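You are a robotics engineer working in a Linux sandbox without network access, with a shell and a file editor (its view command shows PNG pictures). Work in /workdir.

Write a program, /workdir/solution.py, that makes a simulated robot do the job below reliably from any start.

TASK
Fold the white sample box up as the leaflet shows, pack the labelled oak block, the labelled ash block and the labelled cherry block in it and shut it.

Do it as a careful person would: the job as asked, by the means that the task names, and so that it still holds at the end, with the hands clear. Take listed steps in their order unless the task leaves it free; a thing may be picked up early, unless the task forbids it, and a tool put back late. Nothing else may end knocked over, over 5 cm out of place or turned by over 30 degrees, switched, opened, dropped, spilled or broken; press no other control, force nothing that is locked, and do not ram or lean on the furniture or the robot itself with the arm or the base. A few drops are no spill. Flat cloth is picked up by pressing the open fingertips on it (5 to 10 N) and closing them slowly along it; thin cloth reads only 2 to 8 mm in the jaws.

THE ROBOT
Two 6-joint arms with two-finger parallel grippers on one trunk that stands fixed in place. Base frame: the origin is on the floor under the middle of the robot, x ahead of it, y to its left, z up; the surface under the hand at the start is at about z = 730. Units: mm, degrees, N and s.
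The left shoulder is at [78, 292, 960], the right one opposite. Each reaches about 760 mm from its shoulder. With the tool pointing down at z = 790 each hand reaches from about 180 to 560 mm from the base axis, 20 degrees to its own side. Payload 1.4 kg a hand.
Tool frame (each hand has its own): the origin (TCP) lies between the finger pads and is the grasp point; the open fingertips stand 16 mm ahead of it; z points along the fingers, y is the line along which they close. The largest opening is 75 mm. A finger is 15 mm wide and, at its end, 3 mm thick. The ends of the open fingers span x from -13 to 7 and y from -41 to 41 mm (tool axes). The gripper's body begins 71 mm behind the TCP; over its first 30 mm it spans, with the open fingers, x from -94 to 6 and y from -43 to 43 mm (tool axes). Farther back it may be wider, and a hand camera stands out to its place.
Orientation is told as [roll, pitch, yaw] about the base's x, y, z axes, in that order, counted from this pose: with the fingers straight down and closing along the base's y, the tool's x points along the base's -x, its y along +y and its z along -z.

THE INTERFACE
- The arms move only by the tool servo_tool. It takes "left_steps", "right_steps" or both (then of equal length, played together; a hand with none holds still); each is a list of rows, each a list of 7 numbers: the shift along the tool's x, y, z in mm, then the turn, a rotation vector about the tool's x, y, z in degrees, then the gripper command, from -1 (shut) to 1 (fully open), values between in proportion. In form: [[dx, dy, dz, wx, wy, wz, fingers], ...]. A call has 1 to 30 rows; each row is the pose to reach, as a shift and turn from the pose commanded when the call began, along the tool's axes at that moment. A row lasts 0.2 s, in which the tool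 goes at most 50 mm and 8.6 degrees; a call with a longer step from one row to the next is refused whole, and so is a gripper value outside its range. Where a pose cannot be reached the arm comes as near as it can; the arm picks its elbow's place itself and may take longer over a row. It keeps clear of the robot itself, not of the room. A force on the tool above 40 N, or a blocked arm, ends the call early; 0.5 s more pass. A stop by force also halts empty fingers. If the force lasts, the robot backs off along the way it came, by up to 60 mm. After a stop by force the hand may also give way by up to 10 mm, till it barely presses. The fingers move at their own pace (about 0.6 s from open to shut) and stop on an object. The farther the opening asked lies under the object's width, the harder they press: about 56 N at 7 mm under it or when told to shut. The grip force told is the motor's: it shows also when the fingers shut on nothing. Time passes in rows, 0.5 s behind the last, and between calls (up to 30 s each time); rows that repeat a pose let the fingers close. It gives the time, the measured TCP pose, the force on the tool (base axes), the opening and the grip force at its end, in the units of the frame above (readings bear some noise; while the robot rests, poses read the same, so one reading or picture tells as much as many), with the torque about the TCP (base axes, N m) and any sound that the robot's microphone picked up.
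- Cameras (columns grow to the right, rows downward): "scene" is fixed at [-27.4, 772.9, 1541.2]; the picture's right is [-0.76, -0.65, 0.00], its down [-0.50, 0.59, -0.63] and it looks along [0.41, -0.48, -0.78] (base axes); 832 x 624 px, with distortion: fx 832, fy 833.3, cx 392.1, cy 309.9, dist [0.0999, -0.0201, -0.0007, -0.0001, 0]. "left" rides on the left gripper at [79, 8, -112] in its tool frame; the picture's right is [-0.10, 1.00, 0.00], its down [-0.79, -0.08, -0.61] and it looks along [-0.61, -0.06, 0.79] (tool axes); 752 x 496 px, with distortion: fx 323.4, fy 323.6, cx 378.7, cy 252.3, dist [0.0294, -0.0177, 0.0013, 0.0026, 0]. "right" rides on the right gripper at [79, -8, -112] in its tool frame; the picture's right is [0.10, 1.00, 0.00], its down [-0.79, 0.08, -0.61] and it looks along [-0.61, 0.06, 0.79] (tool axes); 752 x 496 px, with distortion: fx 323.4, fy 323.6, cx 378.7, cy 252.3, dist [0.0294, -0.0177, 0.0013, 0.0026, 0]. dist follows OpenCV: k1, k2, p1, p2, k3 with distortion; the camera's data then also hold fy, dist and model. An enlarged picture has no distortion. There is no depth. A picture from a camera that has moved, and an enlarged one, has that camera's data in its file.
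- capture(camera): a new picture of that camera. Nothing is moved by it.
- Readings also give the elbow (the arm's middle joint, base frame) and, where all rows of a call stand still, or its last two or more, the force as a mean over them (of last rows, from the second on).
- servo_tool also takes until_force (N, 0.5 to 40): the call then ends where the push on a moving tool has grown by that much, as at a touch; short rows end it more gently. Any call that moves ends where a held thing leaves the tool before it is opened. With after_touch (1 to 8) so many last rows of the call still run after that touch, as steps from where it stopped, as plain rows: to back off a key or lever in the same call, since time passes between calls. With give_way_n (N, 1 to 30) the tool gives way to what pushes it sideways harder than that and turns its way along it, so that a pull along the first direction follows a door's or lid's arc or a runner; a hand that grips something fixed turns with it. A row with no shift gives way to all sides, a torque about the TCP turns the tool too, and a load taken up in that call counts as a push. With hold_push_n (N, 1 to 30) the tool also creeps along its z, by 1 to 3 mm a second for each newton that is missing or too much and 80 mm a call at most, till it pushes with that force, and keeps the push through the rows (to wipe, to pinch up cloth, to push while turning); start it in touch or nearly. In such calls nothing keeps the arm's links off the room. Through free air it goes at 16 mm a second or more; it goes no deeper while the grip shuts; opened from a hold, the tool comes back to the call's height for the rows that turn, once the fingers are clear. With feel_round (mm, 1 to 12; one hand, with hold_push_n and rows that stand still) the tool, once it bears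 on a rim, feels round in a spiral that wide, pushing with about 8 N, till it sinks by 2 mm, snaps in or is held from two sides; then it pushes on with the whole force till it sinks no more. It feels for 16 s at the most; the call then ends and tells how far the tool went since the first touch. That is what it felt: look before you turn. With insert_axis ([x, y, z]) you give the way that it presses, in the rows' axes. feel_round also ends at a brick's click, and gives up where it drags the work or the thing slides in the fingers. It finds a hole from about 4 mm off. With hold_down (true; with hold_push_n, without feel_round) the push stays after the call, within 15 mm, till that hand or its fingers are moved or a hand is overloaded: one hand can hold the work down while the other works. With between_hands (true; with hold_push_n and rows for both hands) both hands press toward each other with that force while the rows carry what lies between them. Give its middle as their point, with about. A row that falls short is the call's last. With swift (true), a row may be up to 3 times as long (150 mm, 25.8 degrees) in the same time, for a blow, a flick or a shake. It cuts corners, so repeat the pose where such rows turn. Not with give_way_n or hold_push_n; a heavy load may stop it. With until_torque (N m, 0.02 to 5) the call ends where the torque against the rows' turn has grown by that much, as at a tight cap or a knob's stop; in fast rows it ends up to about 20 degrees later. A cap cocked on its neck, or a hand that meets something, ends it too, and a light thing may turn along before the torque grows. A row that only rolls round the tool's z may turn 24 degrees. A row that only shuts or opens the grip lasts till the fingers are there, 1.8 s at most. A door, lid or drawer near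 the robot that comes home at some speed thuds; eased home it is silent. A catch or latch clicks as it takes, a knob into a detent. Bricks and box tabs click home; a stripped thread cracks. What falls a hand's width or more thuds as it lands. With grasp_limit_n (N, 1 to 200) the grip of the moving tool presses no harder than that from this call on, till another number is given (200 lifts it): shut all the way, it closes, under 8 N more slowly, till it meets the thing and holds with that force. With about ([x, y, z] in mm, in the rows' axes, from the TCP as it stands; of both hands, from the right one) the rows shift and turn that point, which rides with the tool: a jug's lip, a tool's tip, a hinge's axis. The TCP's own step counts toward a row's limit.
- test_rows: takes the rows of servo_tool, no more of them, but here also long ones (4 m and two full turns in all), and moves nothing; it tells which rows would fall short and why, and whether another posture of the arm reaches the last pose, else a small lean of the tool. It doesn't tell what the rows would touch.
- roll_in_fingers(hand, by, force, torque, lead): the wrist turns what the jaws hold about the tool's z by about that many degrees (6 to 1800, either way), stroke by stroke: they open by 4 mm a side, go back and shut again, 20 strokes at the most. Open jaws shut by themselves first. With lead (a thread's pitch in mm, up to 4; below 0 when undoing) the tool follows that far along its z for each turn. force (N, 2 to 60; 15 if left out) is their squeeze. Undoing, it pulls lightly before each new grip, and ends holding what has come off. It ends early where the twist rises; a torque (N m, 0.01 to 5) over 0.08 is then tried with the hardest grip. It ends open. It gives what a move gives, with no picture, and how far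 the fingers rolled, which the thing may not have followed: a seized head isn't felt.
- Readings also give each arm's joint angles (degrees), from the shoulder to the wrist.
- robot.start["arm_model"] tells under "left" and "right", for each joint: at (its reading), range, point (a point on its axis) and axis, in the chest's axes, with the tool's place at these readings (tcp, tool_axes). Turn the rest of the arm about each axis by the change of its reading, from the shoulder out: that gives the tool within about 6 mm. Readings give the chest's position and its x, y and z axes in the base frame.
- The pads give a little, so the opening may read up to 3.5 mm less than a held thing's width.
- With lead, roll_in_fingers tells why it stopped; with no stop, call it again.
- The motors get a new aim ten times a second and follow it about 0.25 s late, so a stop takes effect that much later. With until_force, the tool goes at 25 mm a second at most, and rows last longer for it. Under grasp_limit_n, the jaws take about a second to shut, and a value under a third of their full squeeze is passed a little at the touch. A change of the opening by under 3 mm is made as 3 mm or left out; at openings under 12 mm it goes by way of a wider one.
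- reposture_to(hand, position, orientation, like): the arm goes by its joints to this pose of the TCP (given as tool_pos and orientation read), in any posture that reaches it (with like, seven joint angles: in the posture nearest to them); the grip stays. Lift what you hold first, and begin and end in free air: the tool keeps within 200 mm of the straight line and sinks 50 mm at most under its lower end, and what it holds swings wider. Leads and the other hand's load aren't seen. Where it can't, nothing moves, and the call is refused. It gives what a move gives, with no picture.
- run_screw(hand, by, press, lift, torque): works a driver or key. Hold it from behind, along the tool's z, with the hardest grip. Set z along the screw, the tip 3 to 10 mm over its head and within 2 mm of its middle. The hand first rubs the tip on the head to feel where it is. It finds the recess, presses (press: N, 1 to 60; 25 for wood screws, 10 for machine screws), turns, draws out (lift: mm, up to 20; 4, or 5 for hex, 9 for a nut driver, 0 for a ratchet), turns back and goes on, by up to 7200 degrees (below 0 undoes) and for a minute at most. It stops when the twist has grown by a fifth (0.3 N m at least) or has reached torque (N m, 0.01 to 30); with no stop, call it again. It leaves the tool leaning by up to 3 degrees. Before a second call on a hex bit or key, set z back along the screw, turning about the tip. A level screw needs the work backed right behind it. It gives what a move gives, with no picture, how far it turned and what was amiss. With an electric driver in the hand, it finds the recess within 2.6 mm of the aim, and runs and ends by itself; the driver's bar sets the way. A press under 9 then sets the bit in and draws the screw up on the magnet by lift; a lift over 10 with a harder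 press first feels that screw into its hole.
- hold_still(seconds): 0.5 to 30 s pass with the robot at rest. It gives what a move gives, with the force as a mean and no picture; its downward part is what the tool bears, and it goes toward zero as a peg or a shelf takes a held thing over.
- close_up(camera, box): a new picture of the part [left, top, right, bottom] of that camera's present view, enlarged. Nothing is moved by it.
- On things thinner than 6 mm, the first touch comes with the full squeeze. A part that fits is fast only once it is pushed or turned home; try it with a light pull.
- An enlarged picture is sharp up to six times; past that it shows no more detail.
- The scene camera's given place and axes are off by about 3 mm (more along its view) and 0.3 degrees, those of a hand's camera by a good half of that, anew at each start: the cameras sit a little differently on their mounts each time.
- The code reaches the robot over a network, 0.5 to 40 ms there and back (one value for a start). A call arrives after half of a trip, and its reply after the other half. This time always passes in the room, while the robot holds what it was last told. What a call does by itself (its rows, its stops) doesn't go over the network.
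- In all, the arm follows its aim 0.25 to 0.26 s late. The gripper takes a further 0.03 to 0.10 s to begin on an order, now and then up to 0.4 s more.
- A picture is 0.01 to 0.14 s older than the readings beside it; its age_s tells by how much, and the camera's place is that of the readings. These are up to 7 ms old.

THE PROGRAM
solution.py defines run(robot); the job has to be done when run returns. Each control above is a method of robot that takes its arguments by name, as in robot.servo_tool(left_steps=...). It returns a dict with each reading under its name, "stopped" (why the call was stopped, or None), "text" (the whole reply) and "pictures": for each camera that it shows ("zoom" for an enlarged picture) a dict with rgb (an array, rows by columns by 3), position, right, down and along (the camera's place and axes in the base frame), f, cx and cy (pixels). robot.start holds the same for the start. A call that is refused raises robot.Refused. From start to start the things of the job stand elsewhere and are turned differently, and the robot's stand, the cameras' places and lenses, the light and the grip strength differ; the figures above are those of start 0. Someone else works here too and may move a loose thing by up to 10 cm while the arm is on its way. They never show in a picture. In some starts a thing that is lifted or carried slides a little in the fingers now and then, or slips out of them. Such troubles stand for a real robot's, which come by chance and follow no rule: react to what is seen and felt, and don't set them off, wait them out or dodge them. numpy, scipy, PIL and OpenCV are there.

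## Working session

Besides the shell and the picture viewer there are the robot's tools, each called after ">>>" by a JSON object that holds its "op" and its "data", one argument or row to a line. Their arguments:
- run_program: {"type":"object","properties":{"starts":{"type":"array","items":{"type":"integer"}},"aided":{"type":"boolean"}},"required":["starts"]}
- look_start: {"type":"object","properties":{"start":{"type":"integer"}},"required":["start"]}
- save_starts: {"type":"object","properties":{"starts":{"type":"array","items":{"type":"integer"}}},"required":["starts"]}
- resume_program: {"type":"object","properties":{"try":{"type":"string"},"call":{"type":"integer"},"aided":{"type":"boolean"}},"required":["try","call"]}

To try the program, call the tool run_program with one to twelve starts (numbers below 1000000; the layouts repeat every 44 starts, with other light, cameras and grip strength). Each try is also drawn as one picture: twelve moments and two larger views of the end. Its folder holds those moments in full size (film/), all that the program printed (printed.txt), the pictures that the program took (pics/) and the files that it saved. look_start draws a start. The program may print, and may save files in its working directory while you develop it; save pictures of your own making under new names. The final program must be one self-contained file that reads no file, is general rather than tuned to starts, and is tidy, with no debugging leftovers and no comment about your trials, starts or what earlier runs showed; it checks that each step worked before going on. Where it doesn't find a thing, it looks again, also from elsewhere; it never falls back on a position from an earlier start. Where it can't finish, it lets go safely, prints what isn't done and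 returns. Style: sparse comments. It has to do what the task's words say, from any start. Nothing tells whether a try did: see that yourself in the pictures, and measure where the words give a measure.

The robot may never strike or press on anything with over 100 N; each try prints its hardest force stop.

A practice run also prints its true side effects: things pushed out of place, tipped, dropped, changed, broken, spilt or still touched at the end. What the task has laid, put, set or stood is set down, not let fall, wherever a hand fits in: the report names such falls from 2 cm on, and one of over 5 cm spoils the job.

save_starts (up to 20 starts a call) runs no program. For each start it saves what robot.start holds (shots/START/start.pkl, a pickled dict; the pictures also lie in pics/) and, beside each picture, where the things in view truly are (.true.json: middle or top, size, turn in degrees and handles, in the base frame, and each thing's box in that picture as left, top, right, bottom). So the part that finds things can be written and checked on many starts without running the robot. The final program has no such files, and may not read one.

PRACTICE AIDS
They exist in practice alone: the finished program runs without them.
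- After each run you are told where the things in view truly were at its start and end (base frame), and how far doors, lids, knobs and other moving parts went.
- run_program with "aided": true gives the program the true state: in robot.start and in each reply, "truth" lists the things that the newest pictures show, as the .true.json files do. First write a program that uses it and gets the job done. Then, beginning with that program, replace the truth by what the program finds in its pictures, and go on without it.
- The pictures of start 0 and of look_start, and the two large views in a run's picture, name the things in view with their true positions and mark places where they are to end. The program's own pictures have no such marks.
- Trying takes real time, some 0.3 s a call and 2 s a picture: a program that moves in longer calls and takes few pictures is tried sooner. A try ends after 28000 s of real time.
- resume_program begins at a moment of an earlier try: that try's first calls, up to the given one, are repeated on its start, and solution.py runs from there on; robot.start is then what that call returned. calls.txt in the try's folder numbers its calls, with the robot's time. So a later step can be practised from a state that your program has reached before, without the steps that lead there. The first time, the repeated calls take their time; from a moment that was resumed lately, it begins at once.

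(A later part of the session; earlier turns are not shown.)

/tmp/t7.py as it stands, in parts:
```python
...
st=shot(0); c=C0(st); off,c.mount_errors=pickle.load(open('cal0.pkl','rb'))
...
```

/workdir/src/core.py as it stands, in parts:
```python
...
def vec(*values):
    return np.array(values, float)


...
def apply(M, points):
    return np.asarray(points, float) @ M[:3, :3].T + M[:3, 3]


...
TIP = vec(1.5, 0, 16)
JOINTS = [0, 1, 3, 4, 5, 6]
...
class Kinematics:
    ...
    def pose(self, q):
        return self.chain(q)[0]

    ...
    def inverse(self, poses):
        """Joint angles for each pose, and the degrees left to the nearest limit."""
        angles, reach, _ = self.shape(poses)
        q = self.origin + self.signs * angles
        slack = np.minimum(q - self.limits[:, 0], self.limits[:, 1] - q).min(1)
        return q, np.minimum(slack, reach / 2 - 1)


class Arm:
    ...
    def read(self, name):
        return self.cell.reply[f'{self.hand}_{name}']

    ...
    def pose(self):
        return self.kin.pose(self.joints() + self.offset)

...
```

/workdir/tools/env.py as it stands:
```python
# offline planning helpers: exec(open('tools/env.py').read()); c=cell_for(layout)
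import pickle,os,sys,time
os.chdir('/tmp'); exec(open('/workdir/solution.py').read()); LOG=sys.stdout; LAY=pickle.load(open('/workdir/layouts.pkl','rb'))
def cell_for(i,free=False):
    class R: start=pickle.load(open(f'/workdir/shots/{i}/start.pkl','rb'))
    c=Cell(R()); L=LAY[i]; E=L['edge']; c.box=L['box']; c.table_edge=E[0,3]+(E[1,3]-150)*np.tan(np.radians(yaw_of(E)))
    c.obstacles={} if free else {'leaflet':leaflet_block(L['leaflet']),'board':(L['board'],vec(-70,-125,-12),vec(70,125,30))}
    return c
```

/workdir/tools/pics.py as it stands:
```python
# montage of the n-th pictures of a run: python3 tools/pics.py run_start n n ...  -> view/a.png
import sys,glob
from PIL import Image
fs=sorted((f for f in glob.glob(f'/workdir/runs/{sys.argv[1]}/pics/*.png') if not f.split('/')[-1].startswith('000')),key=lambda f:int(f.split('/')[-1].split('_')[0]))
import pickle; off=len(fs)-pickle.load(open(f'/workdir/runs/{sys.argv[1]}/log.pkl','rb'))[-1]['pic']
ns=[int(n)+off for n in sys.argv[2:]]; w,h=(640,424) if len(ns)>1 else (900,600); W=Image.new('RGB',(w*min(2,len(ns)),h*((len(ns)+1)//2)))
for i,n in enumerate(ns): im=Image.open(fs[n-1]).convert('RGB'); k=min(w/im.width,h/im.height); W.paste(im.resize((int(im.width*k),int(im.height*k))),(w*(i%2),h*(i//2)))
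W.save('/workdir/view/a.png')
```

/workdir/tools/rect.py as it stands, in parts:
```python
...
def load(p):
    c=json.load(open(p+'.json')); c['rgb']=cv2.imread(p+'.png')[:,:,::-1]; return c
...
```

```bash
cd /workdir; awk '$1>=890 && $1<=925' runs/085_start7/log.txt | cut -c1-250; awk '$1>=1082 && $1<=1170' runs/085_start9/log.txt | cut -c1-250; python3 tools/pics.py 085_start7 250 251 252 253
```

```text
890 check p249 t1583 sup 734 0.87 err [-3.4 -0.2 -0.1] side+~87.0+-0.0 side-~90.0+-0.0 |  box(360, 126, -18, 0) 
890 DO Put  right [1.0, 24.0] score 22 at [357. 126. -18.]
890 -- ck
893   blocks p250
896   blocks p251 cherry cherry [-4.4  1.1  0. ] 0 m1 ; ash ash [-4.8  0.7  0. ] -1 m2 ; oak oak [-4.8  0.8  0. ] -1 m2 ;
896 pack 0 3 oak 38 u 53 [ 0.4  0.  -0.9] [-0.1  0.  15.5]
899   blocks p252 oak oak [-2.6  0.2  0. ] 0 m1 ; ash ash [-1.9  0.2  0. ] 0 m2 ;
905    held 0.0 39.2 touch 1.1
905 TROUBLE the block is not in the jaws
906    peek p253 
914 check p256 t1618 sup 698 0.84 err [-3.5 -0.1 -0.1]  |  
914 -- ck
917   blocks p257
920   blocks p258 oak oak [-4.  -3.5  0. ] 0 m1 ; ash ash [-3.  -3.1  0. ] 0 m2 ; cherry cherry [-28.3  23.3   0. ] -180 m11 ;
920 pack 0 3 oak 43 u 53 [ 0.4  0.  -0.9] [-0.1  0.  15.5]
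923   blocks p259 oak oak [-31.7  28.3   0. ] -180 m1 ; ash ash [-2.5  0.2  0. ] 0 m2 ;
1082 check p300 t1928 sup 677 0.88 err [ 4.9 -4.6 -0.5] side+~87.0+-0.0 side-~90.0+-0.0 |  box(433, 58, -17, 0) 
1082 DO Put  right [1.0, 24.0] score 19 at [438.  53. -17.]
1082 -- ck
1085   blocks p301
1088   blocks p302 cherry cherry [ 0.4 -3.4  0. ] -1 m2 ; ash ash [-0.9 -3.6  0. ] -1 m2 ; oak oak [-2.2 -3.4  0. ] -1 m2 ;
1088 pack 0 3 oak 35 u 53 [ 0.6  0.  -0.8] [-3.7  0.  15.1]
1091   blocks p303 oak oak [-1.1 -4.7  0. ] -1 m2 ; ash ash [-0.7 -5.7  0. ] -1 m5 ;
1097    held 0.0 23.7 touch -0.9
1097 TROUBLE the block is not in the jaws
1098    peek p304 
1106 check p307 t1964 sup 672 0.84 err [ 4.9 -4.7 -0.5]  |  
1106 -- ck
1109   blocks p308
1112   blocks p309 oak oak [-1.6 -3.3  0. ] -1 m2 ; cherry cherry [ 1.3 -3.1  0. ] -1 m3 ; ash ash [-0.2 -3.4  0. ] -1 m3 ;
1112 pack 0 3 oak 38 u 53 [ 0.7  0.  -0.7] [-7.2  0.  13.9]
1116   blocks p310 oak oak [-2.2 -4.7  0. ] -1 m2 ; ash ash [-1.7 -6.   0. ] -1 m5 ;
1122    held 41.0 37.1 touch -1.1
1126    peek p311 
1137 check p314 t2013 sup 658 0.86 err [ 4.8 -4.5 -0.2]  |  
1137 -- ck
1140   blocks p315 oak oak [ 6.2 -5.8 -1.5] -1 m2 ;
1143   blocks p316 cherry cherry [ 1.1 -2.8  0. ] -1 m3 ; ash ash [-0.3 -3.1  0. ] -1 m3 ;
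1143 pack 1 2 ash 42 u -53 [ 0.2  0.  -1. ] [ 3.5  0.  15.1]
1146   blocks p317 ash ash [-0.7 -4.7  0. ] -1 m3 ; cherry cherry [-0.1 -6.   0. ] -1 m5 ;
1152    held 0.0 17.5 touch 0.2
1152 TROUBLE the block is not in the jaws
1153    peek p318 
1161 check p321 t2048 sup 666 0.87 err [ 4.9 -4.6 -0.2]  |  
1161 -- ck
1164   blocks p322 oak oak [ 4.5 -6.2 -1.5] -1 m3 ;
1167   blocks p323 cherry cherry [-0.3 -3.9  0. ] -1 m2 ; ash ash [-1.6 -3.6  0. ] -1 m2 ;
1167 pack 1 2 ash 46 u -53 [ 0.2  0.  -1. ] [ 3.5  0.  15.1]
1170   blocks p324 ash ash [-1.4 -4.6  0. ] -1 m2 ; cherry cherry [-0.7 -6.1  0. ] -1 m5 ;
```

View /workdir/view/a.png

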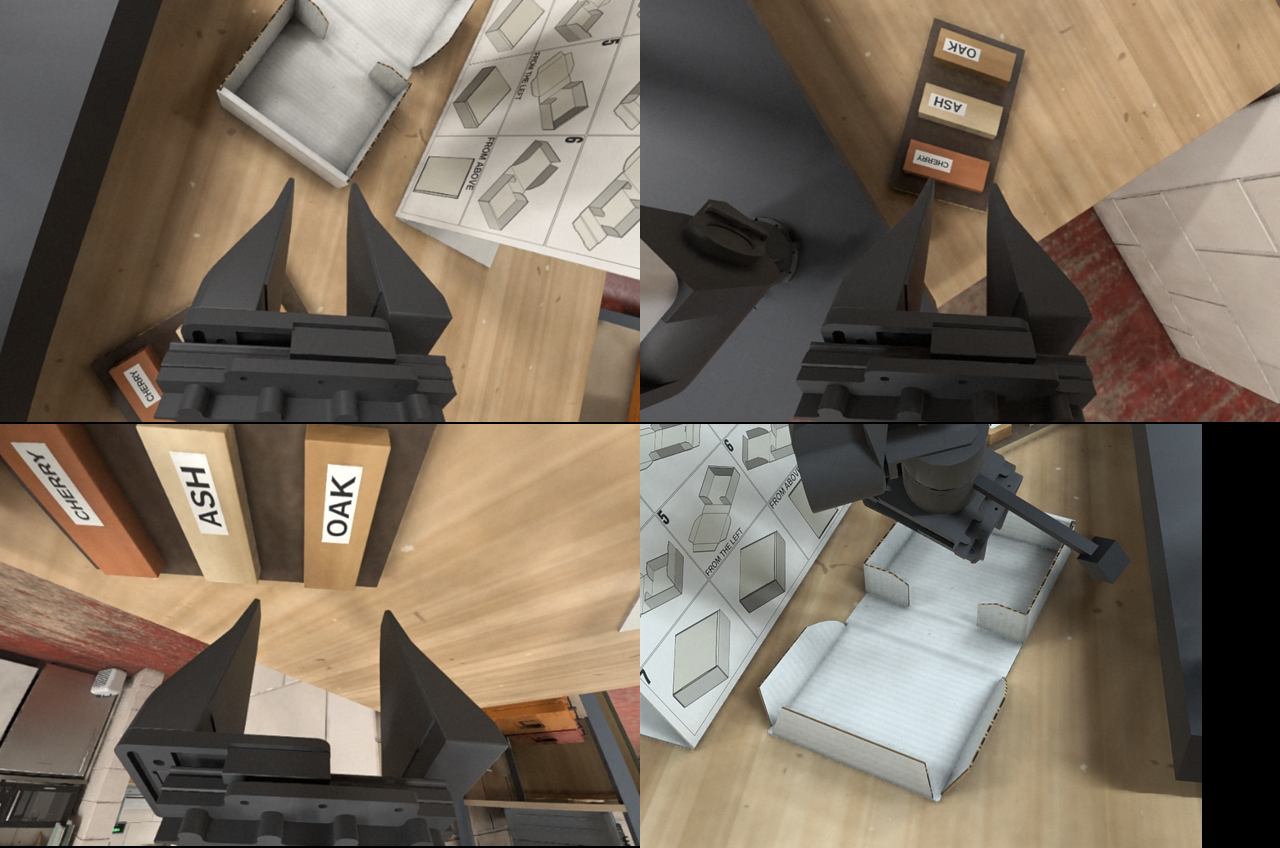

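```bash
cd /workdir; cat tools/rows.py; cat tools/tips.py; python3 - <<'E'
import pickle,numpy as np
np.set_printoptions(suppress=True,precision=1,linewidth=200)
for run,a,b in (('085_start7',898,906),('085_start9',1090,1098),('085_start9',1115,1124),('085_start19',1659,1668)):
    L=pickle.load(open(f'/workdir/runs/{run}/log.pkl','rb'))
    print(run)
    for d in L:
        if a<=d['n']<=b and 'right_tool_pos' in d:
            print(d['n'],d['kind'],d['time'],d['right_tool_pos'],d['right_orientation'],d['right_force'],d['right_opening'],d['right_grasp_force'],d['stopped'],d['arms']['right']['offset'])
E
grep -h "touch right" runs/085_start7/log.txt | tail -5;  grep -h "touch right" runs/085_start9/log.txt | tail -5; grep -h "touch right" runs/085_start19/log.txt | tail -5
```

```text
# rows.py run first last hand : readings per call
import pickle,sys,glob,numpy as np
np.set_printoptions(suppress=True,precision=1,linewidth=200)
d=glob.glob(f'/workdir/runs/{sys.argv[1]}*')[0]; L=pickle.load(open(d+'/log.pkl','rb')); h=sys.argv[4]
for i in range(int(sys.argv[2])-1,min(len(L),int(sys.argv[3]))):
    r=L[i]
    if h+'_opening' not in r: continue
    a=r['arms'][h]; B=r['box'][:3,:3].T
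    print(i+1,r['time'],'open',r[h+'_opening'],float(a['opening']),'G',r[h+'_grasp_force'],'lead',B@(a['sent'][:3,3]-r[h+'_tool_pos']),'pos',B@(r[h+'_tool_pos']-r['box'][:3,3]),'ori',r[h+'_orientation'],'F',-B@r[h+'_force'],{t['name'][17:]:t['now'] for t in r.get('truth') or [] if any(k in t['name'] for k in sys.argv[5:]) and 'now' in t})
# tip path in flap axes (front): python3 tools/tips.py run a b hand
import sys,pickle
RUN,a,b,hand=sys.argv[1],int(sys.argv[2]),int(sys.argv[3]),sys.argv[4]
exec(open('/workdir/tools/env.py').read())
L=pickle.load(open(f'/workdir/runs/{RUN}/log.pkl','rb')); st=pickle.load(open(f'/workdir/runs/{RUN}/ck.pkl','rb'))['start']
k=Kinematics(st['arm_model'][hand],vec(0,0,round(st['chest position'][2])))
for d in L:
    if a<=d['n']<=b and 'servo' in d['kind']:
        A=d['arms'][hand]; B=inv(d['box']); P=B@k.pose(np.array(d[hand+'_joint angles'])[JOINTS]+A['offset']); G=B@k.pose(A['q']+A['offset']); o=d[hand+'_opening']
        f=lambda P:[np.round(vec(-86.5-p[1],p[2]),1) for p in sorted((apply(P,(1.5,s*o/2,16)) for s in(1,-1)),key=lambda p:-p[1])]
        F=B[:3,:3]@A['force']; M=B[:3,:3]@np.array(d[hand+'_force'])
        print(d['n'],'g',o,'is',*f(P),'aim',f(G)[0],'u%.0f'%apply(P,TIP)[0],'tilt %.0f/%.0f'%(np.degrees(np.arcsin(P[1,2])),np.degrees(np.arcsin(G[1,2]))),'F',F[1:],'read',M[1:])
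085_start7
898 hold_still  1599.9 [367.8, -183.5, 837.2] [0.8, -22.5, -46.3] [-4.1, -2.3, 1.0] 66.2 0.1 None [0.4 0.3 0.1 0.5 1.3 1.1]
900 servo_tool  1601.6 [368.6, -184.4, 798.0] [0.5, -22.4, -45.2] [0.8, 0.6, 2.3] 66.2 0.0 None [0.4 0.3 0.1 0.5 1.3 1.1]
901 servo_tool  1602.9 [375.2, -184.6, 798.8] [0.8, -23.2, -45.0] [-3.0, -0.4, 0.5] 66.2 0.0 None [0.4 0.3 0.1 0.5 1.3 1.1]
902 servo_tool  1604.3 [375.3, -184.2, 798.8] [1.0, -22.9, -45.1] [-3.3, -1.0, 0.4] 66.2 0.0 None [0.4 0.3 0.1 0.5 1.3 1.1]
903 servo_tool  1606.4 [361.4, -188.0, 761.6] [-0.8, -21.1, -44.0] [0.1, -0.4, 1.9] 66.2 0.0 None [0.4 0.3 0.1 0.5 1.3 1.1]
904 servo_tool  1607.5 [375.1, -182.0, 781.1] [1.6, -22.5, -44.8] [0.7, -1.1, -4.7] 66.2 0.0 None [0.4 0.3 0.1 0.5 1.3 1.1]
905 servo_tool  1610.2 [375.9, -182.6, 781.9] [1.8, -22.5, -45.0] [1.8, 1.6, -3.0] 0.0 39.2 None [0.4 0.3 0.1 0.5 1.3 1.1]
085_start9
1090 hold_still  1944.2 [395.2, -395.1, 843.9] [-0.4, -38.0, 13.5] [1.7, -1.1, -0.2] 66.2 0.0 None [-0.5  0.3 -0.1 -0.2  0.7 -0.8]
1092 servo_tool  1945.8 [395.4, -396.3, 801.1] [0.5, -37.6, 13.1] [1.2, 0.8, 3.0] 66.2 0.0 None [-0.5  0.3 -0.1 -0.2  0.7 -0.8]
1093 servo_tool  1947.2 [392.5, -399.0, 798.4] [0.4, -37.6, 13.2] [-0.3, 0.6, 2.6] 66.2 0.2 None [-0.5  0.3 -0.1 -0.2  0.7 -0.8]
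1094 servo_tool  1948.5 [390.7, -400.3, 795.0] [0.5, -37.3, 13.4] [2.2, -0.6, 1.0] 66.2 0.1 None [-0.5  0.3 -0.1 -0.2  0.7 -0.8]
1095 servo_tool  1950.6 [377.2, -396.1, 759.0] [2.6, -34.4, 12.2] [-0.3, 0.9, 4.5] 66.2 0.1 None [-0.5  0.3 -0.1 -0.2  0.7 -0.8]
1096 servo_tool  1951.7 [393.4, -401.8, 778.9] [0.0, -37.7, 14.0] [0.2, 0.3, -2.7] 66.2 0.0 None [-0.5  0.3 -0.1 -0.2  0.7 -0.8]
1097 servo_tool  1954.6 [393.7, -402.0, 779.1] [0.0, -37.7, 14.0] [0.5, 0.3, -2.7] 0.0 23.7 None [-0.5  0.3 -0.1 -0.2  0.7 -0.8]
085_start9
1115 hold_still  1981.7 [387.0, -399.9, 833.7] [0.4, -49.0, 12.9] [-0.2, -0.1, 3.2] 65.9 0.1 None [-0.5  0.3 -0.1 -0.2  0.7 -0.8]
1117 servo_tool  1983.3 [385.7, -401.3, 795.5] [1.1, -48.9, 13.0] [0.1, 1.5, 2.1] 65.9 0.1 None [-0.5  0.3 -0.1 -0.2  0.7 -0.8]
1118 servo_tool  1984.7 [384.9, -401.9, 794.7] [1.0, -49.0, 13.1] [1.6, -0.3, 2.2] 65.9 0.0 None [-0.5  0.3 -0.1 -0.2  0.7 -0.8]
1119 servo_tool  1986.0 [383.5, -402.3, 792.0] [1.1, -48.7, 13.1] [-0.1, 0.9, 2.4] 65.9 0.0 None [-0.5  0.3 -0.1 -0.2  0.7 -0.8]
1120 servo_tool  1988.1 [374.3, -399.4, 757.4] [2.5, -46.9, 12.0] [-0.3, 0.8, 5.0] 65.9 0.2 None [-0.5  0.3 -0.1 -0.2  0.7 -0.8]
1121 servo_tool  1989.2 [380.9, -402.2, 771.0] [0.8, -48.7, 13.5] [-0.5, 1.7, -4.4] 65.9 0.0 None [-0.5  0.3 -0.1 -0.2  0.7 -0.8]
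1122 servo_tool  1991.1 [382.3, -402.2, 772.5] [0.8, -49.0, 13.7] [0.8, 0.7, -0.6] 41.0 37.1 None [-0.5  0.3 -0.1 -0.2  0.7 -0.8]
1123 servo_tool  1996.5 [494.0, 26.1, 823.7] [0.6, -47.4, 72.4] [-4.9, -3.5, -0.7] 41.0 36.6 None [-0.5  0.3 -0.1 -0.2  0.7 -0.8]
1124 servo_tool  1997.8 [489.7, 32.2, 827.5] [1.2, -47.8, 72.5] [6.3, 3.1, -1.4] 41.0 36.8 None [-0.5  0.3 -0.1 -0.2  0.7 -0.8]
085_start19
1659 servo_tool  3044.4 [385.6, -336.2, 834.9] [-0.4, -27.5, -19.3] [-0.3, -0.2, 3.4] 66.2 0.0 None [-1.3  0.8  0.5  2.5 -2.3 -1.8]
1660 hold_still  3045.4 [385.5, -336.2, 834.8] [-0.4, -27.4, -19.3] [0.8, 0.8, 2.3] 66.2 0.0 None [-1.3  0.8  0.5  2.5 -2.3 -1.8]
1662 servo_tool  3047.1 [381.8, -334.7, 794.8] [-0.4, -27.3, -18.4] [0.5, 0.7, 2.3] 66.2 0.0 None [-1.3  0.8  0.5  2.5 -2.3 -1.8]
1663 servo_tool  3048.4 [383.6, -337.5, 799.2] [-0.3, -28.3, -18.6] [3.4, 0.6, -1.5] 66.2 0.0 None [-1.3  0.8  0.5  2.5 -2.3 -1.8]
1664 servo_tool  3049.7 [381.6, -336.9, 795.3] [-0.5, -27.9, -18.4] [-0.7, 0.5, 1.9] 66.2 0.0 None [-1.3  0.8  0.5  2.5 -2.3 -1.8]
1665 servo_tool  3051.8 [370.7, -337.9, 763.0] [-0.8, -25.7, -18.4] [-0.8, 1.5, 8.6] 66.1 0.1 None [-1.3  0.8  0.5  2.5 -2.3 -1.8]
1666 servo_tool  3053.0 [383.1, -339.0, 774.2] [-0.3, -28.0, -18.6] [2.8, 0.9, -4.1] 66.2 0.1 None [-1.3  0.8  0.5  2.5 -2.3 -1.8]
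1667 servo_tool  3054.9 [384.9, -339.3, 775.7] [-0.2, -28.2, -18.6] [1.4, 0.8, -0.1] 41.0 34.4 None [-1.3  0.8  0.5  2.5 -2.3 -1.8]
1668 servo_tool  3060.2 [386.7, 133.1, 841.8] [-2.5, -26.9, 70.9] [-4.1, -6.6, -0.9] 41.0 33.6 None [-1.3  0.8  0.5  2.5 -2.3 -1.8]
319    touch right -0.2 -2.8
349    touch right 1.1 -1.7
397    touch right -1.8 -3.5
495    touch right 1.5 -2.0
850    touch right -0.1 -2.1
302    touch right 0.4 -1.5
417    touch right 0.4 -1.1
494    touch right 0.0 -1.1
524    touch right -0.1 -1.1
1047    touch right -0.3 -1.4
518    touch right -3.5 -6.2
549    touch right 0.8 -5.4
649    touch right 1.8 -3.6
763    touch right -0.9 -4.5
1633    touch right -1.2 -5.7
```

```bash
cd /workdir; cat > tools/lag.py <<'E'
# joint errors per call: python3 tools/lag.py run a b hand
import sys,pickle
RUN,a,b,hand=sys.argv[1],int(sys.argv[2]),int(sys.argv[3]),sys.argv[4]
exec(open('/workdir/tools/env.py').read())
np.set_printoptions(suppress=True,precision=1,linewidth=200)
L=pickle.load(open(f'/workdir/runs/{RUN}/log.pkl','rb')); st=pickle.load(open(f'/workdir/runs/{RUN}/ck.pkl','rb'))['start']
k=Kinematics(st['arm_model'][hand],vec(0,0,round(st['chest position'][2])))
for d in L:
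    if a<=d['n']<=b and 'servo' in d['kind']:
        A=d['arms'][hand]; j=np.array(d[hand+'_joint angles'])[JOINTS]; P=k.pose(j+A['offset']); G=k.pose(A['q']+A['offset'])
        c=k.inverse(A['sent'][None])[0][0]
        print(d['n'],'tip',apply(P,TIP),'err',apply(P,TIP)-apply(G,TIP),'q-j',A['q']-j,'cmd-j',c-j,'side',A['side'].round(),'bias',A['bias'],'F',A['force'])
E
python3 tools/lag.py 085_start7 897 905 right; python3 tools/lag.py 085_start9 1089 1097 right;python3 tools/lag.py 085_start19 1659 1675 right
```

```text
897 tip [ 369.3 -189.3  819.9] err [-8.4 -0.4  8.7] q-j [-0.3  2.2 -0.5 -2.4  0.3 -1.2] cmd-j [ 0.2  4.1 -0.8 -4.1  0.3 -1.5] side [ 1.  1. -1. -1.  1.  1.] bias [ 0.2  1.   0.3 -1.2 -0.5 -0.7] F [0. 0. 0.]
900 tip [ 369.5 -190.1  780.7] err [-10.5  -0.8   7.4] q-j [-0.4  2.2 -1.  -2.4  0.3 -1.3] cmd-j [-0.4  4.2 -0.1 -4.1 -0.6 -2.4] side [-1.  1.  1. -1. -1. -1.] bias [ 0.2  1.   0.3 -1.2 -0.5 -0.7] F [0. 0. 0.]
901 tip [ 376.8 -190.4  782.3] err [-3.2 -1.1  9. ] q-j [-0.2  1.8 -0.1 -2.  -0.3 -0.6] cmd-j [-0.4  4.  -0.9 -3.7 -0.1 -2.2] side [-1.  1. -1. -1.  1. -1.] bias [ 0.   1.2 -0.2 -1.2 -0.3 -1.2] F [0. 0. 0.]
902 tip [ 376.7 -190.3  782.1] err [-3.3 -1.   8.8] q-j [ 0.   1.8 -0.1 -2.   0.1 -0.6] cmd-j [-0.3  4.  -0.9 -3.7 -0.8 -2.2] side [-1.  1. -1. -1. -1. -1.] bias [-0.1  1.2 -0.2 -1.2 -0.4 -1.2] F [0. 0. 0.]
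903 tip [ 361.9 -193.8  744.5] err [-18.   -4.5   1.1] q-j [ 0.1  1.6 -2.  -2.   1.2 -0.1] cmd-j [-0.2  4.9 -0.9 -2.9 -0.4 -1.7] side [-1.  1.  1. -1. -1. -1.] bias [-0.1  1.2 -0.2 -1.2 -0.4 -1.2] F [ 0.  0. -5.]
904 tip [ 376.2 -187.5  763.9] err [-3.7  1.8 11.5] q-j [-0.1  2.6 -0.4 -1.9  0.8 -0.1] cmd-j [-0.4  2.8 -1.3 -2.6 -0.1 -1.7] side [-1. -1. -1.  1. -1. -1.] bias [-0.1  1.2 -0.2 -1.2 -0.4 -1.2] F [0. 0. 0.]
905 tip [ 377.2 -188.4  765. ] err [-2.8  0.9 12.6] q-j [ 0.1  2.8 -0.4 -1.9  0.8 -0. ] cmd-j [-0.2  3.  -1.3 -2.6 -0.1 -1.6] side [-1. -1. -1.  1. -1. -1.] bias [-0.1  1.2 -0.2 -1.2 -0.4 -1.2] F [0. 0. 0.]
1089 tip [ 402.8 -399.3  829. ] err [15.6  2.1 16.7] q-j [-1.6  1.2  2.4 -1.2 -0.8 -1.3] cmd-j [-0.2 -1.   3.9 -2.6 -0.8 -0.5] side [ 1. -1.  1. -1.  1. -1.] bias [ 1.2 -1.2  0.9 -0.9 -0.5  1.2] F [0. 0. 0.]
1092 tip [ 402.5 -400.   785.7] err [14.2  2.6 11.5] q-j [-1.5  0.8  2.1 -1.1 -0.6 -1.7] cmd-j [-0.5  0.6  3.5 -2.4 -1.6 -0.9] side [-1.  1.  1. -1. -1. -1.] bias [ 1.2 -1.2  0.9 -0.9 -0.5  1.2] F [0. 0. 0.]
1093 tip [ 399.6 -403.   783.2] err [11.4 -0.3  9. ] q-j [-0.8  0.6  1.5 -0.4 -0.3 -1. ] cmd-j [-0.4  0.8  3.3 -2.1 -1.5 -0.8] side [-1.  1.  1. -1. -1. -1.] bias [ 0.6 -0.8  1.2 -1.2 -0.8  0.6] F [0. 0. 0.]
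1094 tip [ 397.5 -404.4  779.9] err [ 9.2 -1.7  5.6] q-j [-0.4 -0.   1.5 -0.4 -0.1 -0.4] cmd-j [-0.4  0.4  3.3 -2.1 -1.5 -0.7] side [-1.  1.  1. -1. -1. -1.] bias [ 0.2 -0.5  1.2 -1.2 -0.9  0.1] F [0. 0. 0.]
1095 tip [ 383.4 -399.3  743.6] err [-4.9  3.4 -0.9] q-j [-0.3  0.1  1.1 -3.5 -0.2 -0. ] cmd-j [-0.3  1.7  3.6 -2.5 -0.4 -0.3] side [-1.  1.  1. -1. -1. -1.] bias [ 0.2 -0.5  1.2 -1.2 -0.9  0.1] F [ 0.  0. -5.]
1096 tip [ 400.5 -405.4  764.2] err [12.3 -2.7 12.8] q-j [-0.4  1.4  1.9 -1.7  0.1 -0. ] cmd-j [-0.4 -0.2  2.5 -2.4 -1.2 -0.3] side [-1. -1. -1.  1. -1. -1.] bias [ 0.2 -0.5  1.2 -1.2 -0.9  0.1] F [0. 0. 0.]
1097 tip [ 401.2 -405.7  764.6] err [13.  -3.  13.2] q-j [-0.4  1.4  2.  -1.7  0.1 -0. ] cmd-j [-0.4 -0.2  2.6 -2.4 -1.2 -0.3] side [-1. -1. -1.  1. -1. -1.] bias [ 0.2 -0.5  1.2 -1.2 -0.9  0.1] F [0. 0. 0.]
1659 tip [ 375.  -338.4  810.6] err [-0.3  2.9 -0.7] q-j [-0.5 -0.4  0.5 -0.7  0.  -0.3] cmd-j [-0.7  0.6  0.9 -1.  -0.6  0. ] side [-1.  1.  1. -1. -1.  1.] bias [ 0.  -0.  -0.2  0.2 -0.1 -0.1] F [0. 0. 0.]
1662 tip [ 370.1 -336.1  770.5] err [-1.6  3.3 -2.8] q-j [-0.4 -0.6  0.2 -0.3  0.1 -0.3] cmd-j [-0.2  0.3  0.6 -0.7 -0.4 -0.7] side [ 1.  1.  1. -1. -1. -1.] bias [ 0.  -0.  -0.2  0.2 -0.1 -0.1] F [0. 0. 0.]
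1663 tip [ 372.2 -339.4  775. ] err [ 0.6 -0.   1.7] q-j [ 0.1  0.4  0.  -0.1  0.1  0.1] cmd-j [-0.4 -1.   0.5 -0.6 -0.4 -0.5] side [-1. -1.  1. -1. -1. -1.] bias [-0.2 -0.3 -0.1 -0.  -0.  -0.2] F [0. 0. 0.]
1664 tip [ 369.4 -338.8  770.9] err [-2.2  0.5 -2.4] q-j [-0.  -0.2 -0.4  0.4  0.   0.1] cmd-j [-0.5  0.6  0.1 -0.2 -0.4 -0.4] side [-1.  1.  1. -1. -1. -1.] bias [-0.2 -0.2 -0.1 -0.1  0.  -0.1] F [0. 0. 0.]
1665 tip [ 357.6 -339.2  739.3] err [-14.1   0.1  -4.2] q-j [ 0.5  0.  -0.8 -1.7  0.4  0.4] cmd-j [ 0.   2.   0.5 -0.  -0.3 -0.1] side [-1.  1.  1. -1. -1. -1.] bias [-0.2 -0.2 -0.1 -0.1  0.  -0.1] F [ 0.  0. -5.]
1666 tip [ 370.9 -340.5  749.8] err [-0.8 -1.1  2.5] q-j [ 0.4  0.6  0.1 -0.7  0.3  0.4] cmd-j [-0.1 -0.6 -0.6 -0.3 -0.1 -0.1] side [-1. -1. -1.  1. -1. -1.] bias [-0.2 -0.2 -0.1 -0.1  0.  -0.1] F [0. 0. 0.]
1667 tip [ 372.2 -341.2  751. ] err [ 0.6 -1.8  3.7] q-j [ 0.5  0.7  0.4 -1.   0.3  0.4] cmd-j [ 0.  -0.5 -0.3 -0.6 -0.1 -0.1] side [-1. -1. -1.  1. -1. -1.] bias [-0.2 -0.2 -0.1 -0.1  0.  -0.1] F [0. 0. 0.]
1668 tip [384.7 122.7 814. ] err [ 0.6 -1.4 -0.3] q-j [ 0.2 -0.1  0.1 -0.3  0.2  0.2] cmd-j [ 0.3  0.7 -0.5  0.1 -0.2 -0.3] side [ 1.  1. -1.  1. -1. -1.] bias [-0.2 -0.2 -0.1 -0.1  0.  -0.1] F [0. 0. 0.]
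1669 tip [385.4 125.2 813.3] err [ 1.4  1.1 -1.1] q-j [ 0.1 -0.6  0.8 -0.3  0.2  0.1] cmd-j [ 0.3  0.2  0.2 -1.  -0.1 -0.3] side [ 1.  1. -1. -1. -1. -1.] bias [-0.1 -0.2  0.  -0.2  0.1 -0. ] F [0. 0. 0.]
1670 tip [380.5 121.5 808.8] err [-3.5 -2.5 -5.6] q-j [-0.1 -0.2 -0.8  0.1  0.1  0.1] cmd-j [ 0.1 -1.7  0.3 -0.8 -0.1 -0.3] side [ 1. -1.  1. -1. -1. -1.] bias [-0.  -0.5  0.4 -0.4  0.2  0. ] F [0. 0. 0.]
1672 tip [380.7 121.9 749. ] err [-3.3 -2.1 -1.4] q-j [-0.1  0.2 -0.6 -0.1  0.1  0. ] cmd-j [ 0.1  0.7  0.4 -1.  -0.1 -0.4] side [ 1.  1.  1. -1. -1. -1.] bias [-0.  -0.5  0.4 -0.4  0.2  0. ] F [0. 0. 0.]
1673 tip [384.5 124.9 749.2] err [ 0.4  0.9 -1.1] q-j [-0.  -0.3  0.3  0.1  0.1  0.2] cmd-j [ 0.2  0.3 -0.2 -0.8 -0.1 -0.1] side [ 1.  1. -1. -1. -1. -1.] bias [-0.1 -0.4  0.1 -0.4  0.3  0. ] F [0. 0. 0.]
1674 tip [380.8 123.9 740.5] err [-3.2 -0.1 -1.2] q-j [-0.2  0.  -0.3 -0.1  0.2  0.1] cmd-j [-0.   2.2  1.3  0.7  0.1 -0.2] side [ 1.  1.  1. -1. -1. -1.] bias [-0.1 -0.4  0.1 -0.4  0.3  0. ] F [ 0.  0. -4.]
1675 tip [379.9 121.1 739.5] err [-4.2 -2.9 -2.9] q-j [-0.1 -0.  -0.4 -0.5  0.2  0.2] cmd-j [ 0.1 -0.8  0.  -0.5  0.  -0.1] side [ 1. -0.  1.  1. -1. -1.] bias [-0.1 -0.4  0.1 -0.4  0.3  0. ] F [0. 0. 0.]
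```

```bash
cd /workdir; cat src/plan.py
```

```text
# ---------------------------------------------------------------- keeping clear

# Balls in tool axes (x, y, z, radius); a finger's y counts outward from its pad.
FINGER = np.array([(1.5, 1, 10, 6), (-3, 3, -3, 9), (-3, 4, -20, 11), (-22, 4, -14, 9), (-5, 9, -42, 14),
                   (-42, 7, -36, 13), (-30, 12, -56, 15), (-66, 10, -52, 13), (-89, 14, -64, 15), (-44, 12, -74, 15),
                   (-3, 15, -57, 13)])
HOUSING = np.array([(x, y, -75, 22) for x in (-10, -44, -78) for y in (-24, 24)]
                   + [(-44, 0, z, 33) for z in (-112, -145, -175)]
                   + [(5, 0, -122, 13), (32, 0, -122, 12), (58, 0, -122, 12), (87, 0, -123, 19)])
HAND = np.r_[FINGER, FINGER * vec(1, -1, 1, 1), HOUSING][:, :3]
SPREAD = np.outer(np.repeat([0.5, -0.5, 0], [len(FINGER), len(FINGER), len(HOUSING)]), [0, 1, 0])
RADII = np.r_[FINGER[:, 3], FINGER[:, 3], HOUSING[:, 3], 34, 36, 36, 44, 42, 42, 42, 42, 46, 42, 42]
BERTH = RADII + np.r_[np.zeros(len(HAND) + 3), 0, 8, 16, 26, 36, 45, 45, 45]  # what the other arm has to keep off
TIPS = [0, 1, len(FINGER), len(FINGER) + 1]
PLATFORM = vec(-300, -440, 795), vec(175, 440, 868)


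def balls(arm, poses, opening):
    """Centres of the balls that cover the arm, for each pose."""
    own = HAND + np.multiply.outer(opening, SPREAD)
    shoulder, elbow, knuckle, wrist, across = arm.kin.shape(poses)[2]
    links = ([wrist + 74 * across, (2 * wrist + knuckle) / 3 + 66 * across, (2 * wrist + knuckle) / 3 - 10 * across]
             + [knuckle + (elbow - knuckle) * k for k in np.linspace(0, 1, 6)]
             + [elbow + (shoulder - elbow) * k for k in (0.25, 0.5)])
    return np.concatenate([own @ poses[:, :3, :3].transpose(0, 2, 1) + poses[:, None, :3, 3], np.stack(links, 1)], 1)


def outside(points, low, high):
    d = np.maximum(low - points, points - high)
    return np.linalg.norm(np.maximum(d, 0), axis=-1) + np.minimum(d.max(-1), 0)


def apart(centres, points):
    """For each set of balls, its distance from the points."""
    return (cdist(centres.reshape(-1, 3), points).min(1).reshape(len(centres), -1) - RADII).min(1)


def between(centres, others):
    """For each set of balls, its distance from all sets of the other arm."""
    distances = cdist(centres.reshape(-1, 3), others.reshape(-1, 3)) - np.tile(BERTH, len(others))
    return (distances.min(1).reshape(len(centres), -1) - BERTH).min(1)


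def bulk(arm, q=None):
    """The arm's balls in that posture, or as it stands."""
    return balls(arm, arm.kin.pose((arm.q if q is None else q) + arm.offset)[None], arm.opening)


def body_room(arm, centres):
    """How far the balls are from the robot's platform, and the hand from its own shoulder and upper arm."""
    hand, shoulder = centres[:, :len(HAND)], arm.kin.points[0] * (1, 1, 0)
    own = np.concatenate([centres[:, -2:], np.broadcast_to(shoulder + np.outer((890, 960), UP), (len(centres), 2, 3))], 1)
    near = np.linalg.norm(hand[:, :, None] - own[:, None], axis=-1) - RADII[:len(HAND), None] - (42, 42, 58, 70)
    return np.minimum((outside(centres, *PLATFORM) - RADII).min(1), near.min((1, 2)))


def room(cell, arm, poses, opening, at_block=False):
    """For each pose, how far the arm is from its limits and from the fixed things."""
    centres = balls(arm, poses, opening)
    margins = [2 * arm.kin.inverse(poses)[1], body_room(arm, centres),
               np.delete(centres[..., 2] - RADII - TABLE, TIPS, 1).min(1) * 3]
    if not at_block:
        # A finger that came down on card beyond the table's edge would tip the box off.
        margins.append(np.maximum(centres[:, TIPS, 0] - cell.table_edge - 15, 4 * (centres[:, TIPS, 2] - TABLE - 23)).min(1))
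    for name, (frame, low, high) in cell.obstacles.items():
        if not (at_block and name == 'board'):
            margins.append((outside(apply(inv(frame), centres), low, high) - RADII).min(1))
    return np.min(margins, 0)


def loaded(cell, arm, aims):
    """Room for the stacked aims and for the poses commanded to exert their forces, and how far those lead."""
    q = arm.kin.inverse(aims.pose)[0] - arm.offset
    led = arm.kin.pose(q + arm.kin.torques(q, aims.force, aims.at) / STIFFNESS)
    centres = balls(arm, led, aims.opening)
    margin = np.min([room(cell, arm, aims.pose, aims.opening), 4 * arm.kin.inverse(led)[1] + 4, body_room(arm, centres)], 0)
    return margin, centres, np.linalg.norm(led[:, :3, 3] - aims.pose[:, :3, 3], axis=1)


def backed(pose, distance):
    return pose @ T(p=-UP * distance)


def raised(pose, height):
    return T(p=UP * max(0.0, TABLE + height - apply(pose, TIP)[2])) @ pose


def way_room(cell, arm, stops, others):
    """The least room on a way that goes by the joints from stop to stop."""
    q = np.concatenate([np.linspace(a, b, int(np.abs(b - a).max() / 3) + 2)[1:] for a, b in zip(stops, stops[1:])])
    poses = arm.kin.pose(q + arm.offset)
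    centres = balls(arm, poses, arm.opening)
    return min(room(cell, arm, poses, arm.opening).min(), apart(centres, cell.card()).min(),
               centres[:, TIPS, 2].min() - TABLE - 12, between(centres, others).min() - 8)


def posture(arm, pose):
    (q,), (slack,) = arm.kin.inverse(pose[None])
    return q - arm.offset if slack > -1 else None


def route(cell, arm, start, end, others):
    """The shortest way between two postures that is clear, and by how much it has less room than its ends allow."""
    here, there = arm.kin.pose(np.array([start, end]) + arm.offset)
    ways, dice = [[start, end]], np.random.default_rng(cell.failures.total())
    for height in (90, 140, 200):
        for stops in ((raised(here, height), raised(there, height)), (backed(here, height - 50), backed(there, height - 50))):
            ways.append([start, *(q for q in (posture(arm, pose) for pose in stops) if q is not None), end])
    for i in range(120):
        way = ways[1 + i % 6]
        middle = (way[1] + way[-2] + arm.rest * i / 60) / (2 + i / 60) + dice.normal(0, 8 + i / 6, 6)
        if np.all(np.abs(middle - arm.kin.limits.mean(1)) < np.ptp(arm.kin.limits, axis=1) / 2 - 4):
            ways.append([start, way[1], middle, way[-2], end])
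    enough = min(16.0, way_room(cell, arm, [end, end], others) - 2, way_room(cell, arm, [start, start], others) - 2)
    margins = []
    for i, way in enumerate(ways):
        margins.append(way_room(cell, arm, way, others))
        if max(margins) >= enough - i / 25:
            break
    best = int(np.argmax(margins))
    return ways[best][1:], enough - margins[best] if margins[best] > min(enough - 5, 0) else np.inf


def convoy(cell, *orders):
    """Each order lists the arms that move in turn, with their postures; plays the first order that is clear."""
    options = []
    for order in orders:
        at, legs, lack = {arm: arm.q for arm in cell.arms.values()}, [], 0.0
        for arm, end in order:
            if end is None:
                raise NoWay('a pose is out of reach')
            others = bulk(cell.other(arm), at[cell.other(arm)])
            if between(bulk(arm, end), others)[0] < 0:
                lack = np.inf
            if lack < np.inf and np.abs(end - at[arm]).max() > 0.2:
                stops, short = route(cell, arm, at[arm], end, others)
                at[arm], legs, lack = end, legs + [(arm, stops)], max(lack, short)
        options.append((lack, legs))
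        if lack < 5:
            break
    lack, legs = min(options, key=lambda option: option[0])
    if lack == np.inf:
        raise NoWay('there is no clear way')
    for arm, stops in legs:
        if arm.adrift:
            arm.anchor()
        arm.swing(*stops)


def travel(cell, arm, pose):
    convoy(cell, [(arm, posture(arm, pose))])


def retreat(cell, arm, distance):
    """Draws the hand back and up, as far as the arm can and by the line that has most room."""
    here, others, options = arm.goal(), bulk(cell.other(arm)), []
    for upward in (0.5, 0.0, 1.0):
        way = unit(upward * UP - (1 - upward) * here[:3, 2]) * distance
        poses = np.array([T(p=way * share) @ here for share in np.linspace(0, 1, 9)])
        margin = np.minimum(room(cell, arm, poses, arm.opening), between(balls(arm, poses, arm.opening), others) - 4)
        count = np.argmax(np.r_[margin < min(margin[0], 2) - 1, True])
        options.append((count, poses[count - 1]))
    arm.move(Aim(max(options, key=lambda option: option[0])[1]), step=15)


def park(cell, arm):
    other = cell.other(arm)
    convoy(cell, [(arm, arm.rest)], [(other, other.rest), (arm, arm.rest)])


def bring(cell, arm, aim, *later):
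    """To the aim, with the other arm sent to rest if it is in the way there or at the later aims."""
    arm.opening = aim.opening
    other, aims = cell.other(arm), stacked([aim, *later])
    centres = np.r_[balls(arm, aims.pose, aims.opening), loaded(cell, arm, aims)[1]]
    go, yields = (arm, posture(arm, aim.pose)), (other, other.rest)
    orders = [go], [yields, go], [(arm, arm.rest), yields, go]
    convoy(cell, *orders[int(between(centres, bulk(other)).min() < 30):])


def bring_both(cell, arm, aim, others_aim):
    other = cell.other(arm)
    arm.opening, other.opening = aim.opening, others_aim.opening
    one, two = (arm, posture(arm, aim.pose)), (other, posture(other, others_aim.pose))
    rests = (other, other.rest), (arm, arm.rest)
    convoy(cell, [one, two], [two, one], [rests[0], one, two], [rests[1], two, one], [*rests, two, one], [*rests[::-1], one, two])
```

```bash
cd /workdir; cat > tools/drift.py <<'E'
# largest |cmd-j| and bias over a run, sampled: python3 tools/drift.py run
import sys,pickle
exec(open('/workdir/tools/env.py').read())
np.set_printoptions(suppress=True,precision=1,linewidth=200)
for RUN in sys.argv[1:]:
    L=pickle.load(open(f'/workdir/runs/{RUN}/log.pkl','rb')); st=pickle.load(open(f'/workdir/runs/{RUN}/ck.pkl','rb'))['start']
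    for hand in ('left','right'):
        k=Kinematics(st['arm_model'][hand],vec(0,0,round(st['chest position'][2]))); out=[]
        for i,d in enumerate(L):
            if d['kind']=='capture left' and i>2 and L[i-1]['kind'].startswith('hold') and L[i+1]['kind']=='capture right':
                d=L[i-1]; A=d['arms'][hand]; j=np.array(d[hand+'_joint angles'])[JOINTS]; c=k.inverse(A['sent'][None])[0][0]
                out.append('%d:%.1f'%(d['n'],np.abs(c-j).max()))
        print(RUN,hand,' '.join(out[7::2]))
E
python3 tools/drift.py 085_start7 085_start9 085_start35 085_start19
```

```text
085_start7 left 50:0.8 91:0.8 132:0.7 175:0.6 216:0.9 258:0.7 309:0.7 366:0.7 414:0.9 457:0.7 520:0.7 601:0.6 642:0.6 682:0.8 725:1.0 769:0.7 814:1.0 866:0.7 911:0.7 970:0.8 1040:0.8 1110:1.0 1180:0.9 1250:1.0 1311:0.8 1361:0.7
085_start7 right 50:0.4 91:0.5 132:0.5 175:0.5 216:1.8 258:0.9 309:1.6 366:0.9 414:1.3 457:0.9 520:1.5 601:0.9 642:0.5 682:0.4 725:0.9 769:1.5 814:2.3 866:4.2 911:3.1 970:4.0 1040:3.1 1110:2.7 1180:3.2 1250:2.9 1311:3.6 1361:3.2
085_start9 left 46:0.8 87:0.7 127:0.5 165:1.0 207:0.8 250:1.0 290:0.9 341:1.0 407:1.0 454:1.0 506:0.7 569:1.1 606:0.9 673:1.0 717:0.8 805:0.8 849:0.9 892:0.9 932:0.9 973:0.8 1015:1.0 1061:1.0 1103:1.0 1158:0.8 1211:0.7 1261:0.8 1313:0.9 1365:0.8 1417:0.6 1467:1.0
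085_start9 right 46:1.1 87:0.8 127:1.1 165:0.7 207:0.7 250:0.8 290:0.7 341:0.8 407:0.9 454:0.7 506:0.8 569:0.8 606:1.1 673:0.8 717:0.6 805:0.7 849:1.1 892:1.8 932:2.1 973:2.1 1015:4.7 1061:3.7 1103:2.7 1158:2.2 1211:2.2 1261:2.4 1313:2.3 1365:2.0 1417:2.2 1467:2.4
085_start35 left 53:0.5 94:1.0 137:0.9 181:0.9 224:0.6 257:1.0 291:0.6 332:2.0 372:0.7 412:0.5 441:0.4 482:0.6 532:0.7 582:1.4 632:0.7 681:0.7 749:1.1 830:1.1 869:0.7 907:0.7 949:0.7 995:0.6 1036:0.5 1081:0.5
085_start35 right 53:1.0 94:0.7 137:0.7 181:0.7 224:0.9 257:0.0 291:2.2 332:1.0 372:0.9 412:1.1 441:0.4 482:0.7 532:1.0 582:0.8 632:0.7 681:0.8 749:1.0 830:1.2 869:0.4 907:0.7 949:0.8 995:1.4 1036:2.1 1081:0.4
085_start19 left 45:0.7 87:0.8 129:1.5 169:0.9 210:1.0 252:0.4 294:0.8 332:0.8 375:0.7 416:0.7 459:0.8 506:0.9 568:0.9 617:0.7 668:0.8 719:1.4 788:1.1 827:1.0 899:0.8 966:0.9 1061:0.8 1102:1.1 1146:0.8 1185:0.7 1209:1.0 1252:1.1 1297:0.8 1340:0.6 1379:1.0 1419:0.7 1460:0.9 1498:0.8 1540:1.1 1582:0.5 1621:0.9 1678:0.5 1737:0.4 1814:0.8 1826:0.6 1871:1.2 1883:0.7 1923:1.1 1959:1.1
085_start19 right 45:0.7 87:1.6 129:1.0 169:1.0 210:0.9 252:0.8 294:0.8 332:1.5 375:1.1 416:0.7 459:1.0 506:1.6 568:0.9 617:0.6 668:1.0 719:0.7 788:0.7 827:0.7 899:0.9 966:1.3 1061:0.9 1102:0.7 1146:0.8 1185:0.8 1209:0.9 1252:1.1 1297:0.9 1340:1.6 1379:1.4 1419:1.3 1460:0.9 1498:0.9 1540:0.8 1582:1.1 1621:0.8 1678:1.5 1737:0.7 1814:1.0 1826:0.7 1871:0.7 1883:1.0 1923:0.8 1959:0.6
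```

```bash
cd /workdir; awk '$1>=1749 && $1<=1832' runs/085_start19/log.txt | cut -c1-280; ls runs/085_start19/film; 
```

```text
1749   blocks p479 cherry cherry [-9.7 -3.7 -1.5] 0 m3 ; ash ash [-10.1  -2.2  -1.5] -1 m3 ; oak oak [-9.9 -3.5 -1.5] -1 m3 ;
1749 == shutting the lid t3175 cpu480 wall4465
1749 -- ck
1749 -- ck
1749 DO Lift  left [1.0, 8.0] score 8 hold [  0.  -83.2] [ 0.  0. -1.] -5.0 at [331. 135. -19.]
1755   glance p481 [-1.6  0.1  0.3] sup 88 0.75
1761   glance p483 [ 1.6  0.8 -0.4] sup 132 0.81
1766    wing g 2.6 14.2 
1768    up g 2.7 14.3 p484 top=78 inner=102 back=80 wing+=82 lid=4
1778 check p487 t3224 sup 685 0.82 err [-9.6 -1.2 -0. ] back~26.5+-1.2 lid~3.3+-1.5 | top=76 back=30 wing+=60 lid=-1 
1778 -- ck
1778 DO Push  left [-1.0, -24.0] score 6 hold [ 55.  -83.2] [ 0.  0. -1.] -5.0 at [331. 133. -19.]
1784   glance p489 [ 0.4 -0.2 -0.1] sup 68 0.91
1790   glance p491 [-0.9  1.8  0.2] sup 69 0.94
1793    124 g 74.1 0.5 p492 inner=104 lid=31
1802    squeezed g 74.6 3.4 p493 back=91 wing+=92 wing-=108 box(341, 126, -17, 0)
1804    154 g 74.7 3.8 p494 wing+=94 lid=57 wing-=110 box(344, 125, -15, 0)
1806    loose g 74.1 0.3 p495 wing+=86 wing-=87 box(342, 126, -13, 0)
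1810    pressed g 74.5 2.8 p496 lid=75 box(358, 106, -14, 0)
1817 check p499 t3292 sup 330 0.58 err [-30.7   2.7  -0.7] back~88.2+-0.6 lid~66.3+-1.2 wing+~54.2+-1.8 wing-~1.9+-3.5 |  BAD lid:66/76 tuck:135/94 wing+:54/87 wing-:2/88
1823 check p502 t3314 sup 1100 0.89 err [-10.6  -1.4  -0.4] back~89.8+-0.4 lid~76.5+-0.5 wing+~140.8+-9.0 wing-~85.6+-1.7 |  BAD be+:81/92 wing+:141/87 be-:103/92
1829 check p505 t3342 sup 621 0.89 err [-10.5  -0.6  -0.3] back~90.8+-0.6 lid~75.9+-0.7 |  BAD be+:83/92 wing+:141/87 be-:103/92
1829 -- ck
1829 DO Push  left [-1.0, -24.0] score 9 hold [ 55.  -83.2] [ 0.  0. -1.] -5.0 at [347. 106. -14.]
00_0s.png
01_588s.png
02_1400s.png
03_1851s.png
04_2172s.png
05_2485s.png
06_2753s.png
07_2924s.png
08_3164s.png
09_3246s.png
10_3563s.png
11_3639s.png
```

```bash
cd /workdir; python3 tools/pics.py 085_start19 492 493 494 495 496 499
```

```text
(no output)
```

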